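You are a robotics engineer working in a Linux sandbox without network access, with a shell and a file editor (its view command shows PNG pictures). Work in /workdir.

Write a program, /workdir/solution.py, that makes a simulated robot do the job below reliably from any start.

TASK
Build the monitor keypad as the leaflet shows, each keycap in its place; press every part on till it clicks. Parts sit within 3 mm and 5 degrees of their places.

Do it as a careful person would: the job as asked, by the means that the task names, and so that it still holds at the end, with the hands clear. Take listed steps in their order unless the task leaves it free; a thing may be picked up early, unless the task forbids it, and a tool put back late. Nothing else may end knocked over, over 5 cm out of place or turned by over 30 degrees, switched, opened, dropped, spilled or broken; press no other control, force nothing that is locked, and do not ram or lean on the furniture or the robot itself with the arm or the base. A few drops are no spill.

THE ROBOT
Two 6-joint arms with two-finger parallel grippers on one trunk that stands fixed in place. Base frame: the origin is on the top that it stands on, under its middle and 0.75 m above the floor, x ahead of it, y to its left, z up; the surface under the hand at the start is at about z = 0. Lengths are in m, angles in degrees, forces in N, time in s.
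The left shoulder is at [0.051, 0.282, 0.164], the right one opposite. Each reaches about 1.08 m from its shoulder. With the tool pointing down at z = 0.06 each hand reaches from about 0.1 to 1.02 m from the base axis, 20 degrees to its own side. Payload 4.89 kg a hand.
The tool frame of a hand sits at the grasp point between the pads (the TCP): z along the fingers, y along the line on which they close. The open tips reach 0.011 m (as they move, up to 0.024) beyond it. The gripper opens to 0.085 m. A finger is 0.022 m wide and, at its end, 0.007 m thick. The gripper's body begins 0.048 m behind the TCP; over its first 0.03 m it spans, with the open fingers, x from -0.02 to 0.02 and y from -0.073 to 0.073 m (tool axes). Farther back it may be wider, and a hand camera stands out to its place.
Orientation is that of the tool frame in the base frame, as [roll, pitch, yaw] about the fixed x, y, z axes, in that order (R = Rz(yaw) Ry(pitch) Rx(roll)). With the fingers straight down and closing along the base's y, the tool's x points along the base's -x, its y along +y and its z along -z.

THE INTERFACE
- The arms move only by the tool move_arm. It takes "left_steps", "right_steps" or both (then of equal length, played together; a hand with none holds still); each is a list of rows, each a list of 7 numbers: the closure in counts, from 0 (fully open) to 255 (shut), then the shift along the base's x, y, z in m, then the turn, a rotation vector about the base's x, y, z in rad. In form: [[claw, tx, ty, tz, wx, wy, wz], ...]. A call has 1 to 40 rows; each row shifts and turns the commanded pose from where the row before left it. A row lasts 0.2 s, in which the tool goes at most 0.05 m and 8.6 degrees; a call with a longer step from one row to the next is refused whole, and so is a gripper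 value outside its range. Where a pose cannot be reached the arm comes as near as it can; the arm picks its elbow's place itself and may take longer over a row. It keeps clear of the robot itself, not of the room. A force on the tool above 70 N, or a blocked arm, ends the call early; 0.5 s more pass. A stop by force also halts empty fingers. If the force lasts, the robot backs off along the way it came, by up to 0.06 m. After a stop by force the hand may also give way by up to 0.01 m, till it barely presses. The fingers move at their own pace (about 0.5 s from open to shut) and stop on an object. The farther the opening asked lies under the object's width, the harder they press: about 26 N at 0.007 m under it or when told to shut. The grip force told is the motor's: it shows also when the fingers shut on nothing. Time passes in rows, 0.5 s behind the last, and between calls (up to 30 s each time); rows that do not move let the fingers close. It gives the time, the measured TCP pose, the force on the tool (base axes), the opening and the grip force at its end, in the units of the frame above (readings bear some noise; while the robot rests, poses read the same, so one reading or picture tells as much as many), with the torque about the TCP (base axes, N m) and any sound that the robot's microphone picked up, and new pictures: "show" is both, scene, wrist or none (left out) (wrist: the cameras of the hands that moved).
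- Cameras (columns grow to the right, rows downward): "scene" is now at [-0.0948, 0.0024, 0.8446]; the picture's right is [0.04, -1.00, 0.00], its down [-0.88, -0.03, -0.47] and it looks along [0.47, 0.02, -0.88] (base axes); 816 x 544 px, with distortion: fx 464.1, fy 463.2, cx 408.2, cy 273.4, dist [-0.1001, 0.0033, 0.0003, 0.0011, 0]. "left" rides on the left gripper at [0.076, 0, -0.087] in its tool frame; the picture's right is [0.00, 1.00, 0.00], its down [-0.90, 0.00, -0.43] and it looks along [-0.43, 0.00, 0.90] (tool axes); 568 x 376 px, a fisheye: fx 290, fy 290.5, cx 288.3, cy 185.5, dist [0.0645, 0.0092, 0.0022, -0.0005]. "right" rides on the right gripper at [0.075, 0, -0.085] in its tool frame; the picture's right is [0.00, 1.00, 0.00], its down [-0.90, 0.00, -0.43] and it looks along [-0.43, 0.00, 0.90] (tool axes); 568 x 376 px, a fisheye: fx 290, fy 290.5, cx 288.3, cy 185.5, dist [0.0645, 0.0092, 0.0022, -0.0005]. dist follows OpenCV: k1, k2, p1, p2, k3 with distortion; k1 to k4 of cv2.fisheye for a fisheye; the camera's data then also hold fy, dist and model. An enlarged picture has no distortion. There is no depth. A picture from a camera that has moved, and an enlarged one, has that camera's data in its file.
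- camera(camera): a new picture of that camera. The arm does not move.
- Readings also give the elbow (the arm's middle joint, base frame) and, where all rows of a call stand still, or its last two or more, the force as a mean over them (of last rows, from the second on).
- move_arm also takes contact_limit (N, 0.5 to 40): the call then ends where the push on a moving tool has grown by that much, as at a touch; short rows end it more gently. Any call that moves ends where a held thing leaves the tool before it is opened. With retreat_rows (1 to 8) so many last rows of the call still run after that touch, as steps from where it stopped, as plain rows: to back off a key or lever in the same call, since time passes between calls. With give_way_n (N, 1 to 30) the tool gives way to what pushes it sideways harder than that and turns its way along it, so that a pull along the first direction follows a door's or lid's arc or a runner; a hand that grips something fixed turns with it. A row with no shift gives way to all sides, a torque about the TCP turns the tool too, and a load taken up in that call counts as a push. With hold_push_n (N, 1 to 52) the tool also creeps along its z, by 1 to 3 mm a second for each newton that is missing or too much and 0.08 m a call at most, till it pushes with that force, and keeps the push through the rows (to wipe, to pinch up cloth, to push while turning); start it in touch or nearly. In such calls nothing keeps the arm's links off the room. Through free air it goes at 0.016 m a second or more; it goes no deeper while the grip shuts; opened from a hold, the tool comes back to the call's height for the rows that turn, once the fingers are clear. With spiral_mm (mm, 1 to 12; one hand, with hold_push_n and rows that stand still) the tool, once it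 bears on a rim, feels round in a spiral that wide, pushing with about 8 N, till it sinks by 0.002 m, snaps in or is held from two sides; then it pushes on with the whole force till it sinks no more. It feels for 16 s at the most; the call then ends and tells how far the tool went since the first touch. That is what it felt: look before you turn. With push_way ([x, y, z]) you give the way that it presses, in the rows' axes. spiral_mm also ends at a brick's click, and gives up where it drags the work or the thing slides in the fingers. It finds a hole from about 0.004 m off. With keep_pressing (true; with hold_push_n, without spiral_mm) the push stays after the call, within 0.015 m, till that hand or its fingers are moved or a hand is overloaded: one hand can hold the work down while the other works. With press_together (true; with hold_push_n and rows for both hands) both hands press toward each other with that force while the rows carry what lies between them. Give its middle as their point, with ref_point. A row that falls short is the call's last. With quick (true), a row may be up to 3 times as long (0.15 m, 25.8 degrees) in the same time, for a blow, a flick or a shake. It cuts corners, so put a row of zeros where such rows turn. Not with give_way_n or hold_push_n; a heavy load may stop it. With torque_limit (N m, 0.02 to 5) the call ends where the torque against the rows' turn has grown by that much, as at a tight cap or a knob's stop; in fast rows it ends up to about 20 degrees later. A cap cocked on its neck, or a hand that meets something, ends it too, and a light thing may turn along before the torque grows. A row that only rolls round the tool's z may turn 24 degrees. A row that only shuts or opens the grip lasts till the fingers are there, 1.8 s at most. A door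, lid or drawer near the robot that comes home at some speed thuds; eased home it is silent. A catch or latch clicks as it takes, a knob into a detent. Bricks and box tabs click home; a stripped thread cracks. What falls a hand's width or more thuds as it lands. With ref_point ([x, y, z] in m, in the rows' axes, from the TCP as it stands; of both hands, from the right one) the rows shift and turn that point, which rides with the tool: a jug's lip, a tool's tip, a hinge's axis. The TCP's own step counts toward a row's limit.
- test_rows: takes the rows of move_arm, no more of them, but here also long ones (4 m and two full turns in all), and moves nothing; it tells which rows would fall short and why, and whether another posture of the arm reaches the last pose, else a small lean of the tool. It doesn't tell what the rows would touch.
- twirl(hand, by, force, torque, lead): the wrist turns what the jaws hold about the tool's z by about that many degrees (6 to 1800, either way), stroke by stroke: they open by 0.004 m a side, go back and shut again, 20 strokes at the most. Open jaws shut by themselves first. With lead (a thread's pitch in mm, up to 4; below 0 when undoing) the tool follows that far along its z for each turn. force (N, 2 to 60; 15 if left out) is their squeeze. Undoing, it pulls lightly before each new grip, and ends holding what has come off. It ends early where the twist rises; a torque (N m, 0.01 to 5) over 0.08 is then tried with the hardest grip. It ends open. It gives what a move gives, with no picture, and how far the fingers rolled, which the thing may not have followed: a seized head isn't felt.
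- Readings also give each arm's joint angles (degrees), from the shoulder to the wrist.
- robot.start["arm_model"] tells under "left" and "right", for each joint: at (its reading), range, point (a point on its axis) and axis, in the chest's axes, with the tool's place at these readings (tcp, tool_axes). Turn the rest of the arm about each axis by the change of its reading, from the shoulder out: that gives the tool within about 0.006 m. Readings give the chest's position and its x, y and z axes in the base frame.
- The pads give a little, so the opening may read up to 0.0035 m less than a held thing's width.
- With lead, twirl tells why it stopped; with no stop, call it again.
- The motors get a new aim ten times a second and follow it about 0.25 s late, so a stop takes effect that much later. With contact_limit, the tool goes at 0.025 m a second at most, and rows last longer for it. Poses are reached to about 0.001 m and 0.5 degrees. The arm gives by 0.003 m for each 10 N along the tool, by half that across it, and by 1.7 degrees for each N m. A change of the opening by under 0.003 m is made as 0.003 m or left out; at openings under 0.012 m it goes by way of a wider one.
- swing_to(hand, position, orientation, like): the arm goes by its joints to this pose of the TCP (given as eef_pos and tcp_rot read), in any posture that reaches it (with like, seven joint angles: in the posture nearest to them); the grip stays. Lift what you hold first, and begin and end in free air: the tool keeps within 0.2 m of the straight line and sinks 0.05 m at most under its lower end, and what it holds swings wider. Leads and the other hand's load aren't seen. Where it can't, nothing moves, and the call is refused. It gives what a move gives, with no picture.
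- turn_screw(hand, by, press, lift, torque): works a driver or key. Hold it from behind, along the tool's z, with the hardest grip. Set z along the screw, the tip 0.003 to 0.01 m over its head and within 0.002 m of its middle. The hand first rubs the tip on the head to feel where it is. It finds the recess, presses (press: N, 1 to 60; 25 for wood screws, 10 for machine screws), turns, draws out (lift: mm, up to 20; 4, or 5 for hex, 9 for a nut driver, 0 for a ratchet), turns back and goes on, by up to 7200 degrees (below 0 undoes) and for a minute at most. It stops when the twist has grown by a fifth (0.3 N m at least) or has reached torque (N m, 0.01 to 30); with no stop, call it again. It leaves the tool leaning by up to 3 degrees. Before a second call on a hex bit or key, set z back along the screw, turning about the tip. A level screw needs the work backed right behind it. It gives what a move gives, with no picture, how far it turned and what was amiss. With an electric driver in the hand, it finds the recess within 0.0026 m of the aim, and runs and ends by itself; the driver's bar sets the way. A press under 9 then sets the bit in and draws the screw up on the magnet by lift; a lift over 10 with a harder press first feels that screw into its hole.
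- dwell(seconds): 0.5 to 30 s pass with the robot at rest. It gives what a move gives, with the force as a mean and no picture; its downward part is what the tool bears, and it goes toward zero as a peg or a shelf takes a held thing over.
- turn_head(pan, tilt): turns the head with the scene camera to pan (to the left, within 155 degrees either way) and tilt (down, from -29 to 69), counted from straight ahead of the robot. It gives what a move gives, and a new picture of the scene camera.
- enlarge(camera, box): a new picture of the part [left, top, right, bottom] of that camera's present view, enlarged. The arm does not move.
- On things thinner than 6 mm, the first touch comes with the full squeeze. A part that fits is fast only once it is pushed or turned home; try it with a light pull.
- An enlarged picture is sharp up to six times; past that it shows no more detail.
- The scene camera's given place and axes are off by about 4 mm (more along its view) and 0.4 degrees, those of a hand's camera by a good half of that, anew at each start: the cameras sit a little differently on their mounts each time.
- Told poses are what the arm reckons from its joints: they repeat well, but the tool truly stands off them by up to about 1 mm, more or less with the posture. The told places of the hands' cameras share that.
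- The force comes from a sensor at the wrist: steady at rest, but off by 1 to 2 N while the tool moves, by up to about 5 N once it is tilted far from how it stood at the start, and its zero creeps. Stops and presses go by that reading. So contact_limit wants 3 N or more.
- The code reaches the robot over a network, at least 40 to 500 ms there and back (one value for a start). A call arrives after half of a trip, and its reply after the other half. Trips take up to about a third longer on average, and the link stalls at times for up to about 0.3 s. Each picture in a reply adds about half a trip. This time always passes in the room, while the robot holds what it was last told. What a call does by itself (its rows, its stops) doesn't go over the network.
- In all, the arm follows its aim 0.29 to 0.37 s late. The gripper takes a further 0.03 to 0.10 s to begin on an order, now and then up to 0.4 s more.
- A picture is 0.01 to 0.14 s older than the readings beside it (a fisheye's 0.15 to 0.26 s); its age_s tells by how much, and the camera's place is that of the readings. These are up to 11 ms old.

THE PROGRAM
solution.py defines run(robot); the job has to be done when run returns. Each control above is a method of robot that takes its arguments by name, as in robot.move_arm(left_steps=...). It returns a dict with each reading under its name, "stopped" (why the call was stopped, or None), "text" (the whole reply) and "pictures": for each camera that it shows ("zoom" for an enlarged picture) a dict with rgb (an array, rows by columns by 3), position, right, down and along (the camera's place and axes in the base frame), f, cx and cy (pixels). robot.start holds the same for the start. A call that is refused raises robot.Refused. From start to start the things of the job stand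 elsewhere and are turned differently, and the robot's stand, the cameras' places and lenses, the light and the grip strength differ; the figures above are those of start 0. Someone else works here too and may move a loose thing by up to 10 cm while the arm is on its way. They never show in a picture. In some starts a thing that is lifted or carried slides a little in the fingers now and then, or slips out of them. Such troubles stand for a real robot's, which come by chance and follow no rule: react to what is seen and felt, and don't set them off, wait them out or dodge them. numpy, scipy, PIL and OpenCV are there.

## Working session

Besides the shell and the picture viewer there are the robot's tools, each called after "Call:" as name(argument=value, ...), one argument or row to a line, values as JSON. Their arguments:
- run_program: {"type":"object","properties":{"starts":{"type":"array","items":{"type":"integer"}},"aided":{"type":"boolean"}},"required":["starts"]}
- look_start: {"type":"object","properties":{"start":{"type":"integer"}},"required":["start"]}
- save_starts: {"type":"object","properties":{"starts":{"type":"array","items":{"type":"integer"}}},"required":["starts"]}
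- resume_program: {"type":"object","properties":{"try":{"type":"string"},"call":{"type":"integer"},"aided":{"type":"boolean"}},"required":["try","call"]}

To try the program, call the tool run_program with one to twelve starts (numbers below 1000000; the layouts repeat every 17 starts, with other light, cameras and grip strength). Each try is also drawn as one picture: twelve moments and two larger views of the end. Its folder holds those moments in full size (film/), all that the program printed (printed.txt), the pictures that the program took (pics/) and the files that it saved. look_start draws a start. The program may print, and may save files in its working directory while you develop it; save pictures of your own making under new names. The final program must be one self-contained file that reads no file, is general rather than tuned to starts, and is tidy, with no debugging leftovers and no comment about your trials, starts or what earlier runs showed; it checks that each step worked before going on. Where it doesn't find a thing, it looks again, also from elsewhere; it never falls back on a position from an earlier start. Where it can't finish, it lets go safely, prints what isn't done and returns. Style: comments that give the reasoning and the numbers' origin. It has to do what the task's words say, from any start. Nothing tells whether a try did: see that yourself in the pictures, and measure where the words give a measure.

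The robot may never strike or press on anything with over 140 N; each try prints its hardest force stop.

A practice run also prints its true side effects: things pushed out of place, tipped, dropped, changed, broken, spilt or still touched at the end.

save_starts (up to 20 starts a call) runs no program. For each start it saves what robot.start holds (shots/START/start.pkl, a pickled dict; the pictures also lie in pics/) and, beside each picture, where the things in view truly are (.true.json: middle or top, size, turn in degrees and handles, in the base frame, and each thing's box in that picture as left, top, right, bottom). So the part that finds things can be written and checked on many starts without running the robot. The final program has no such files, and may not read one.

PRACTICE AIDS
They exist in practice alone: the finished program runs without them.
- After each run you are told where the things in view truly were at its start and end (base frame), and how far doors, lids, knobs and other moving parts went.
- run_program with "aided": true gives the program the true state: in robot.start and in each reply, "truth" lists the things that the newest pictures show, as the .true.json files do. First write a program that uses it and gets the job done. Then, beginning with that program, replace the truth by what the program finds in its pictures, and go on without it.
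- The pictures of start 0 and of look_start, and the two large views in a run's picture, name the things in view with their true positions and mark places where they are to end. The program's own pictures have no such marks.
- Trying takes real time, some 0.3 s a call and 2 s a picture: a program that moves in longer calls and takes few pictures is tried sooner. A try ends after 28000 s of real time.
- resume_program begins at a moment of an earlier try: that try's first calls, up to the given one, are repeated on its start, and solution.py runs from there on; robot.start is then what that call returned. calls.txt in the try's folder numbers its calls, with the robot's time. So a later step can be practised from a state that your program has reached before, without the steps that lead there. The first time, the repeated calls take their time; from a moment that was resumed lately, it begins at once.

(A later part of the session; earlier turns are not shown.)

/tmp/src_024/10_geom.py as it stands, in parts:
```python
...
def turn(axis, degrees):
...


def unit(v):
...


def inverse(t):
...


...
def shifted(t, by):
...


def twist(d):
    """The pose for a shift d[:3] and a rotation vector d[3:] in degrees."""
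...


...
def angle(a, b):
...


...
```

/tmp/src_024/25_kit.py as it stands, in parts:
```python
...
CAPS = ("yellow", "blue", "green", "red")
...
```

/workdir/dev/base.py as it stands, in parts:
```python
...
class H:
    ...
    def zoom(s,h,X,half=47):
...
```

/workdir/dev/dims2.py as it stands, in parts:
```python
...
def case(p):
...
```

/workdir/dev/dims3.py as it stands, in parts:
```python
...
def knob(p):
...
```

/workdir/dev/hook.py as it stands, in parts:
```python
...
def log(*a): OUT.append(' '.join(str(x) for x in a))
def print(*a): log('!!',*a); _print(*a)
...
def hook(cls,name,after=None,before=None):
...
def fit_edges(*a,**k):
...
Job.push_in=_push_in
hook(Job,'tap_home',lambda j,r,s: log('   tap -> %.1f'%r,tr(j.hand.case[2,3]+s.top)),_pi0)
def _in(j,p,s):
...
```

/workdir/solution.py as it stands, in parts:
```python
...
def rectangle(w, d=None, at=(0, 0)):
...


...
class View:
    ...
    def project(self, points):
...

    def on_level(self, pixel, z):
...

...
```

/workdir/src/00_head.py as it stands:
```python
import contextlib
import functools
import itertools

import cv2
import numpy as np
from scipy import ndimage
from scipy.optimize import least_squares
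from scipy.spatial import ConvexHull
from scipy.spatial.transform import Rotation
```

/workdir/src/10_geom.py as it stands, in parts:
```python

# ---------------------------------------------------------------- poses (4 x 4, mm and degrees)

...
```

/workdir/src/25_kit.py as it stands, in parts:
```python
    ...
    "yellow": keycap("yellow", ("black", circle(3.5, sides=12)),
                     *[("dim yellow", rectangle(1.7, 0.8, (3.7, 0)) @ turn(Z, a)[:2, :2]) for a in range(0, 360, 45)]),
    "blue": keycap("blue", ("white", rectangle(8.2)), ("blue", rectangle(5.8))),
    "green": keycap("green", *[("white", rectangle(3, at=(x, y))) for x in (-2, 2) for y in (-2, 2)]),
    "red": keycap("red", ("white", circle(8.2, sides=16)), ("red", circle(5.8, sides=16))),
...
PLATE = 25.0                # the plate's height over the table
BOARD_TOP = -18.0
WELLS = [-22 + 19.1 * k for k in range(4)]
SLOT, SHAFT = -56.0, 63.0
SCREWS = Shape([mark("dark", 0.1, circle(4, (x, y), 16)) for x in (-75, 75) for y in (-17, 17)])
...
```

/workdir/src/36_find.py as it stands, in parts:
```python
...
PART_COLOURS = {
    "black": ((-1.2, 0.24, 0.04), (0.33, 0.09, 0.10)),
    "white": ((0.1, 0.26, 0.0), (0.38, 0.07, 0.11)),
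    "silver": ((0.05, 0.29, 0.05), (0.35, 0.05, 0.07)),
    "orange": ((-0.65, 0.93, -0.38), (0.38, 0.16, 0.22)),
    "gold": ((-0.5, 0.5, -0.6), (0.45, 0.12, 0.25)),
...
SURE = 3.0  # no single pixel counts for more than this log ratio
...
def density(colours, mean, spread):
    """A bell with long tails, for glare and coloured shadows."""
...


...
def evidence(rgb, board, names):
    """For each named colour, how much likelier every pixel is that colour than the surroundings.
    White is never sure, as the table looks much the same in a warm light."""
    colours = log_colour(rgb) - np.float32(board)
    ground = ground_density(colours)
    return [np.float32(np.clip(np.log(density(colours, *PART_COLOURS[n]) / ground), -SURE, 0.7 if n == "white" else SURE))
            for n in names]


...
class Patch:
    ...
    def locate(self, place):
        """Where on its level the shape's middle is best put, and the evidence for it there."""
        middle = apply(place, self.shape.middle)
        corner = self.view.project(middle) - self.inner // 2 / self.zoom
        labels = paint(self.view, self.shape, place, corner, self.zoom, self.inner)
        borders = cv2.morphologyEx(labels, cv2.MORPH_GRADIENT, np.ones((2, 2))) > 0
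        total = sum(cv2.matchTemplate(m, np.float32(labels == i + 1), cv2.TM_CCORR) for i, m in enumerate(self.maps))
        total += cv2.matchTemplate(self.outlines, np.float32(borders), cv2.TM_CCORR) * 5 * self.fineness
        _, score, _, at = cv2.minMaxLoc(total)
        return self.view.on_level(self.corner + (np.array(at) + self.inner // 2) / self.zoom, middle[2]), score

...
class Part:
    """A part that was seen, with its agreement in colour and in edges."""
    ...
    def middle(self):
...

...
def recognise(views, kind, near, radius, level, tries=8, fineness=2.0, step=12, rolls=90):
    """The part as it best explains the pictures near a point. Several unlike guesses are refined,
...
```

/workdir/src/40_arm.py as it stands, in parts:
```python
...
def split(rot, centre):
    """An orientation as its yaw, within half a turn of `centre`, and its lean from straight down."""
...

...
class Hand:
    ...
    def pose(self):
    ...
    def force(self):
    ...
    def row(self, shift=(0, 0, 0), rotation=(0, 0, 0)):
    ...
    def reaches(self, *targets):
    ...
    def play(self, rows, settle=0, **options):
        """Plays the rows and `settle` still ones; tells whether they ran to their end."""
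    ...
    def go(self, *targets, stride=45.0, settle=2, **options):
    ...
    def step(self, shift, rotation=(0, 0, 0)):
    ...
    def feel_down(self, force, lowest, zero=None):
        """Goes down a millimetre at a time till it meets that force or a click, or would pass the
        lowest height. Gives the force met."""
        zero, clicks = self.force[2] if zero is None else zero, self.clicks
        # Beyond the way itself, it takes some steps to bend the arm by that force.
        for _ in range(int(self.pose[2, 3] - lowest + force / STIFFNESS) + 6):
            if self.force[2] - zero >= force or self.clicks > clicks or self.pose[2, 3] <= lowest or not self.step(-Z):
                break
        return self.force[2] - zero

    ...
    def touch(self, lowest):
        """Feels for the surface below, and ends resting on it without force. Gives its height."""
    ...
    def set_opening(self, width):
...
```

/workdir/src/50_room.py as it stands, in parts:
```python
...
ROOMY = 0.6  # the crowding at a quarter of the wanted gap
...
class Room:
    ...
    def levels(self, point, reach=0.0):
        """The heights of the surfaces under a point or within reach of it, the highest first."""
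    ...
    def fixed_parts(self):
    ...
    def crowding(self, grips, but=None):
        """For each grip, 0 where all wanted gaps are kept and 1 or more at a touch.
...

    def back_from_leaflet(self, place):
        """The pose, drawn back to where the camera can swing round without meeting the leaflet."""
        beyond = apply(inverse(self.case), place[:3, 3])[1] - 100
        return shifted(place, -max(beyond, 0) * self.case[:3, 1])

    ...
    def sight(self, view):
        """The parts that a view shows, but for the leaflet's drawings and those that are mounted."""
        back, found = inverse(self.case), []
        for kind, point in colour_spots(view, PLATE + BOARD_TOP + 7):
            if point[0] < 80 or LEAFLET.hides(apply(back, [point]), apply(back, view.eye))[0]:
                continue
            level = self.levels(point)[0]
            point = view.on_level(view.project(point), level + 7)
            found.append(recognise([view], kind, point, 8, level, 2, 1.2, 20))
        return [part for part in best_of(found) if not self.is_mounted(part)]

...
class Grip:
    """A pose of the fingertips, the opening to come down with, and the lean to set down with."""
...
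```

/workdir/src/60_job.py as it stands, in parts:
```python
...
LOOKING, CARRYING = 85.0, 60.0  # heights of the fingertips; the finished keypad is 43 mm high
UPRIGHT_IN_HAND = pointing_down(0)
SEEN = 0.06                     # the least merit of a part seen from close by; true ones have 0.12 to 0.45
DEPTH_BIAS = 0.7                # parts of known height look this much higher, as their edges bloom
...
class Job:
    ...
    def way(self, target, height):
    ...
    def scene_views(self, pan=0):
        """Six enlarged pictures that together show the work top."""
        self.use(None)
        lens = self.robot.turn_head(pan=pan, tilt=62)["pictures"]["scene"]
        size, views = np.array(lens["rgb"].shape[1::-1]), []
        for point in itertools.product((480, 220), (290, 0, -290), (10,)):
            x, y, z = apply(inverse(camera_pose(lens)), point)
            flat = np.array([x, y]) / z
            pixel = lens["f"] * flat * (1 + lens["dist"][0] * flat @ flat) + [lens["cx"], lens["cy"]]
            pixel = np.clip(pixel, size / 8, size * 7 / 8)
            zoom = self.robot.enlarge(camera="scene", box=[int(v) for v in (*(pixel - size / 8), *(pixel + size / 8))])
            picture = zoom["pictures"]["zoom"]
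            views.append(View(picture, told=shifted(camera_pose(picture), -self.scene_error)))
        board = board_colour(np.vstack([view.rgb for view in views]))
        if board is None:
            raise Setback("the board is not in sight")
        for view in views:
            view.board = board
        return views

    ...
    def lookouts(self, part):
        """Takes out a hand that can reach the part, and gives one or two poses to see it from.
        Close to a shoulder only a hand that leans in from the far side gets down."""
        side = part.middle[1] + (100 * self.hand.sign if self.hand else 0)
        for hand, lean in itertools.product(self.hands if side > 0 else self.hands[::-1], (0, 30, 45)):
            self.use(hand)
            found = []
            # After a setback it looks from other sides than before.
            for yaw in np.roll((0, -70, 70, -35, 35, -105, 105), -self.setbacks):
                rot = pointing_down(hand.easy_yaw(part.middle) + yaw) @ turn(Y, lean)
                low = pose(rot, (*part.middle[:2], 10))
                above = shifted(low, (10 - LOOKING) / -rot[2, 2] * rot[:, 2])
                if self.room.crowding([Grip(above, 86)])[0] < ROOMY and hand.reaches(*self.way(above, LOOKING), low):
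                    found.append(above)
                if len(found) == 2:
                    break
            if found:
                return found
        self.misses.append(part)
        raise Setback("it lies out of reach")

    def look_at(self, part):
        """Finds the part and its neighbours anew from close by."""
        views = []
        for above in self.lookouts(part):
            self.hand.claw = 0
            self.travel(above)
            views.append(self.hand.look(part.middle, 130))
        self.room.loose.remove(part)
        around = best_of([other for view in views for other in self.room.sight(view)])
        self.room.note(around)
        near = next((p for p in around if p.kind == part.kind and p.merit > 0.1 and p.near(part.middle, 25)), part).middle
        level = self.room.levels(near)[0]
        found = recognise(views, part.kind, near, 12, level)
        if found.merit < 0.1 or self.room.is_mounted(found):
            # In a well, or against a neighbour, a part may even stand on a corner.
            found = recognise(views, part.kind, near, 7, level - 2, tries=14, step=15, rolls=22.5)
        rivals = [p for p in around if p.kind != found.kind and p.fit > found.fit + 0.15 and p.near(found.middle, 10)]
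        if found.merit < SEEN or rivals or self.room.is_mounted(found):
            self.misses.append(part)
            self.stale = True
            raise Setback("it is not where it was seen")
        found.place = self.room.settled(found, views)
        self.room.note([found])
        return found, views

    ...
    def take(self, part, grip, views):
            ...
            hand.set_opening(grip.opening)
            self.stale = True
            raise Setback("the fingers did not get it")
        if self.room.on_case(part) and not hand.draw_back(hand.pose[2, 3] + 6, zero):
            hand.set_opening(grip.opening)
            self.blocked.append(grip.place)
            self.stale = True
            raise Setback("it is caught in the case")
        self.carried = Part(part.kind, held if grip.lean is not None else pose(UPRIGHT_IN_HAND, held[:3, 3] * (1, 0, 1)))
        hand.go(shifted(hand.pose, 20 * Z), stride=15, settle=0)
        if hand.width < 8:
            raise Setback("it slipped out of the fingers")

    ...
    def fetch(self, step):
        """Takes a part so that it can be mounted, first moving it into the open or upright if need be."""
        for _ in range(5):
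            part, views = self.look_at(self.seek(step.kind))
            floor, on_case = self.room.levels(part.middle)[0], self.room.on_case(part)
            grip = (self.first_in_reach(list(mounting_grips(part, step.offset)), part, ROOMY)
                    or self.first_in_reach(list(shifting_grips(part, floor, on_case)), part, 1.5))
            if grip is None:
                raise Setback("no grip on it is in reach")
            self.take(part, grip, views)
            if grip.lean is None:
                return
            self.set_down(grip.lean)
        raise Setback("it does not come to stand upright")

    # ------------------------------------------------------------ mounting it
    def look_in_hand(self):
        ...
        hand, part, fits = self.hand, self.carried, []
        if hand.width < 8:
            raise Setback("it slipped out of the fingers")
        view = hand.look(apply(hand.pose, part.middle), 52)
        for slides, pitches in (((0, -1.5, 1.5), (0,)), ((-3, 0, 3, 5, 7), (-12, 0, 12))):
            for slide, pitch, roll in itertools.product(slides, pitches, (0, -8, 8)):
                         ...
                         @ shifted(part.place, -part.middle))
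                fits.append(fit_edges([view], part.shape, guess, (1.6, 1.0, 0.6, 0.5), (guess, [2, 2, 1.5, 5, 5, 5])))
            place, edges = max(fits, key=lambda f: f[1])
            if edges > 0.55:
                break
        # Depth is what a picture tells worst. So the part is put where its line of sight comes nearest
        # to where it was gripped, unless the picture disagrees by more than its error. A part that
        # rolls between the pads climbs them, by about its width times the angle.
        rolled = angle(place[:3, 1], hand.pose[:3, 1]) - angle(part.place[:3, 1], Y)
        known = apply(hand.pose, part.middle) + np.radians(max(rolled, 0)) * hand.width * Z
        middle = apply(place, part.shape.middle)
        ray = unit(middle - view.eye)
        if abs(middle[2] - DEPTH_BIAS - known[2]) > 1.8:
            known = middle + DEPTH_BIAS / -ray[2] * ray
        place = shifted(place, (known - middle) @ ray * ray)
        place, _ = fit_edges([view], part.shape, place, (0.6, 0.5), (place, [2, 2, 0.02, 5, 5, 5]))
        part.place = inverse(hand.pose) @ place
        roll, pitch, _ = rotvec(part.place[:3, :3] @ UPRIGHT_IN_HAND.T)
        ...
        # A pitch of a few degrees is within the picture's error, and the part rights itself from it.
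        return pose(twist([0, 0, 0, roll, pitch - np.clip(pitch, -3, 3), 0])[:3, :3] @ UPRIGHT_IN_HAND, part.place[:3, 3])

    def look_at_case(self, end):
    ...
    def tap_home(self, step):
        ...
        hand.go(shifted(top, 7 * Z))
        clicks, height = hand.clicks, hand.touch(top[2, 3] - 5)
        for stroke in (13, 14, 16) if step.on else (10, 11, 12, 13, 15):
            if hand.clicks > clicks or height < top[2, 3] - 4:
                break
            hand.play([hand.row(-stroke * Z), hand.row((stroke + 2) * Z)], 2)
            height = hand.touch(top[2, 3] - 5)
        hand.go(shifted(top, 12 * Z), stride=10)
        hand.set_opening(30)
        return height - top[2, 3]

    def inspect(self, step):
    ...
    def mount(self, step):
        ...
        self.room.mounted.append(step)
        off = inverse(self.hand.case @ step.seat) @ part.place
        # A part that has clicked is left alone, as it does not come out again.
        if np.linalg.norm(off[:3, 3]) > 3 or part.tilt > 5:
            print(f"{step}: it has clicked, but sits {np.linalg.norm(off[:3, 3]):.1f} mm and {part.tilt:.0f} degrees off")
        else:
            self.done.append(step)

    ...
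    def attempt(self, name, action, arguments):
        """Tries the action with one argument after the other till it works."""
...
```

```bash
cd /workdir; cp -r src /tmp/src_034; python3 - <<'E'
def edit(p,*pairs):
    s=open(p).read()
    for old,new in pairs:
        assert s.count(old)==1,(p,old,s.count(old))
        s=s.replace(old,new)
    open(p,'w').write(s)

edit('src/00_head.py',('import contextlib\n','''"""Builds the monitor keypad in the leaflet's order: four switches, display, four keycaps, knob.

The scene camera finds the case and the loose parts. Each hand then calibrates its own camera on the
case's screws, so that what it sees and where it goes agree to a few tenths of a millimetre. A part
is found again from close by, by fitting its shape to the pictures; one that is hemmed in or has
fallen over is first set down in the open. It is measured once more between the pads, pushed in by
feel, and counted as done only if it has clicked and is seen in its place. A step that fails ends
with an empty hand, a new look and another attempt.

Lengths are in millimetres and angles in degrees, except in the calls to the robot.
"""

import contextlib
'''))
edit('src/10_geom.py',('poses (4 x 4, mm and degrees)','poses, as 4 x 4 matrices'))
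edit('src/25_kit.py',
('''                     *[("dim yellow", rectangle(1.7, 0.8, (3.7, 0)) @ turn(Z, a)[:2, :2]) for a in range(0, 360, 45)]),
''','''                     *[("dim yellow", rectangle(1.7, 0.8, (3.7, 0)) @ turn(Z, a)[:2, :2])
                       for a in range(0, 360, 45)]),
'''),
('''BOARD_TOP = -18.0
''','''BOARD_TOP = -18.0
ON_STEM = 9.0               # the height of a keycap that lies loose on a mounted switch
'''))
edit('src/36_find.py',
('''    return [np.float32(np.clip(np.log(density(colours, *PART_COLOURS[n]) / ground), -SURE, 0.7 if n == "white" else SURE))
            for n in names]
''','''    ratios = {name: np.log(density(colours, *PART_COLOURS[name]) / ground) for name in names}
    return [np.float32(np.clip(ratios[name], -SURE, 0.7 if name == "white" else SURE)) for name in names]
'''),
('''        total = sum(cv2.matchTemplate(m, np.float32(labels == i + 1), cv2.TM_CCORR) for i, m in enumerate(self.maps))
''','''        total = sum(cv2.matchTemplate(m, np.float32(labels == i + 1), cv2.TM_CCORR)
                    for i, m in enumerate(self.maps))
'''))
edit('src/40_arm.py',
('''            if self.force[2] - zero >= force or self.clicks > clicks or self.pose[2, 3] <= lowest or not self.step(-Z):
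                break
''','''            arrived = self.force[2] - zero >= force or self.clicks > clicks or self.pose[2, 3] <= lowest
            if arrived or not self.step(-Z):
                break
'''))
edit('src/50_room.py',
('''    def back_from_leaflet(''','''    def on_stem(self, kind, point):
        return kind in CAPS and any(f.kind == "switch" and f.near(point, 9) for f in self.fixed_parts())

    def back_from_leaflet('''),
('''            level = self.levels(point)[0]
            point = view.on_level(view.project(point), level + 7)
            found.append(recognise([view], kind, point, 8, level, 2, 1.2, 20))
''','''            pixel, level = view.project(point), self.case[2, 3] + ON_STEM
            if not self.on_stem(kind, view.on_level(pixel, level + 7)):
                level = self.levels(point)[0]
            found.append(recognise([view], kind, view.on_level(pixel, level + 7), 8, level, 2, 1.2, 20))
'''))
edit('src/60_job.py',
('''            zoom = self.robot.enlarge(camera="scene", box=[int(v) for v in (*(pixel - size / 8), *(pixel + size / 8))])
            picture = zoom["pictures"]["zoom"]
''','''            window = [int(v) for v in (*(pixel - size / 8), *(pixel + size / 8))]
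            picture = self.robot.enlarge(camera="scene", box=window)["pictures"]["zoom"]
'''),
('''                if self.room.crowding([Grip(above, 86)])[0] < ROOMY and hand.reaches(*self.way(above, LOOKING), low):
''','''                roomy = self.room.crowding([Grip(above, 86)])[0] < ROOMY
                if roomy and hand.reaches(*self.way(above, LOOKING), low):
'''),
('''        near = next((p for p in around if p.kind == part.kind and p.merit > 0.1 and p.near(part.middle, 25)), part).middle
        level = self.room.levels(near)[0]
''','''        alike = [p for p in around if p.kind == part.kind and p.merit > 0.1 and p.near(part.middle, 25)]
        near = (alike + [part])[0].middle
        level = self.room.case[2, 3] + ON_STEM if self.room.on_stem(part.kind, near) else self.room.levels(near)[0]
'''),
('''        rivals = [p for p in around if p.kind != found.kind and p.fit > found.fit + 0.15 and p.near(found.middle, 10)]
        if found.merit < SEEN or rivals or''','''        rival = any(p.kind != found.kind and p.fit > found.fit + 0.15 and p.near(found.middle, 10) for p in around)
        if found.merit < SEEN or rival or'''),
('''        self.carried = Part(part.kind, held if grip.lean is not None else pose(UPRIGHT_IN_HAND, held[:3, 3] * (1, 0, 1)))
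''','''        if grip.lean is None:
            # The pads have squared it and put it in their middle.
            held = pose(UPRIGHT_IN_HAND, held[:3, 3] * (1, 0, 1))
        self.carried = Part(part.kind, held)
'''),
('''                fits.append(fit_edges([view], part.shape, guess, (1.6, 1.0, 0.6, 0.5), (guess, [2, 2, 1.5, 5, 5, 5])))
''','''                prior = guess, [2, 2, 1.5, 5, 5, 5]
                fits.append(fit_edges([view], part.shape, guess, (1.6, 1.0, 0.6, 0.5), prior))
'''),
('''        # Depth is what a picture tells worst. So the part is put where its line of sight comes nearest
        # to where it was gripped, unless the picture disagrees by more than its error. A part that
        # rolls between the pads climbs them, by about its width times the angle.
''','''        # A part that rolls between the pads climbs them, by about its width times the angle.
'''),
('''        ray = unit(middle - view.eye)
        if abs(middle[2] - DEPTH_BIAS - known[2]) > 1.8:
            known = middle + DEPTH_BIAS / -ray[2] * ray
        place = shifted(place, (known - middle) @ ray * ray)
''','''        # The picture tells the line of sight well, but the depth only to 1.5 mm. The grip tells the place
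        # to 0.5 mm along the pads and 0.7 mm in height, with long tails for a part that has slid.
        line = middle + np.arange(-8, 8, 0.1)[:, None] * unit(middle - view.eye)
        slid = (line - known) @ hand.pose[:3, [0, 2]]
        doubt = np.log1p((slid / (0.5, 0.7)) ** 2).sum(1) + ((line[:, 2] - middle[2] + DEPTH_BIAS) / 1.5) ** 2
        place = shifted(place, line[doubt.argmin()] - middle)
'''),
('''        return pose(twist([0, 0, 0, roll, pitch - np.clip(pitch, -3, 3), 0])[:3, :3] @ UPRIGHT_IN_HAND, part.place[:3, 3])
''','''        askew = twist([0, 0, 0, roll, pitch - np.clip(pitch, -3, 3), 0])[:3, :3]
        return pose(askew @ UPRIGHT_IN_HAND, part.place[:3, 3])
'''),
('''        clicks, height = hand.clicks, hand.touch(top[2, 3] - 5)
        for stroke in (13, 14, 16) if step.on else (10, 11, 12, 13, 15):
            if hand.clicks > clicks or height < top[2, 3] - 4:
                break
            hand.play([hand.row(-stroke * Z), hand.row((stroke + 2) * Z)], 2)
            height = hand.touch(top[2, 3] - 5)
        hand.go(shifted(top, 12 * Z), stride=10)
        hand.set_opening(30)
        return height - top[2, 3]
''','''        clicks, proud = hand.clicks, hand.touch(top[2, 3] - 5) - top[2, 3]
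        for stroke in (13, 14, 16) if step.on else (10, 11, 12, 13, 15):
            # A part that stands as high as its mouth is only perched there; a stroke would not get it in.
            if hand.clicks > clicks or not -4 < proud < step.travel - 0.3:
                break
            hand.play([hand.row(-stroke * Z), hand.row((stroke + 2) * Z)], 2)
            proud = hand.touch(top[2, 3] - 5) - top[2, 3]
        hand.go(shifted(top, 12 * Z), stride=10)
        hand.set_opening(30)
'''),
('''        off = inverse(self.hand.case @ step.seat) @ part.place
        # A part that has clicked is left alone, as it does not come out again.
        if np.linalg.norm(off[:3, 3]) > 3 or part.tilt > 5:
            print(f"{step}: it has clicked, but sits {np.linalg.norm(off[:3, 3]):.1f} mm and {part.tilt:.0f} degrees off")
''','''        off = np.linalg.norm((self.hand.case @ step.seat - part.place)[:3, 3])
        # A part that has clicked is left alone, as it does not come out again.
        if off > 3 or part.tilt > 5:
            print(f"{step}: it has clicked, but sits {off:.1f} mm and {part.tilt:.0f} degrees off")
'''))
edit('dev/hook.py',("log('   tap -> %.1f'%r,","log('   tap ->',"))
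E
cat src/*.py > solution.py; python3 -c "
import solution as s
print([len(l) for l in open('solution.py').read().split('\n') if len(l)>116], len(s.STEPS))"; rm -rf __pycache__; wc solution.py; grep -n -i "start\b\|trial\|debug\|earlier" solution.py
```

```text
[] 10
 1525  9744 76825 solution.py
716:        self.robot, self.side, self.now = robot, side, robot.start
719:        self.lens = robot.start["pictures"][side]
```

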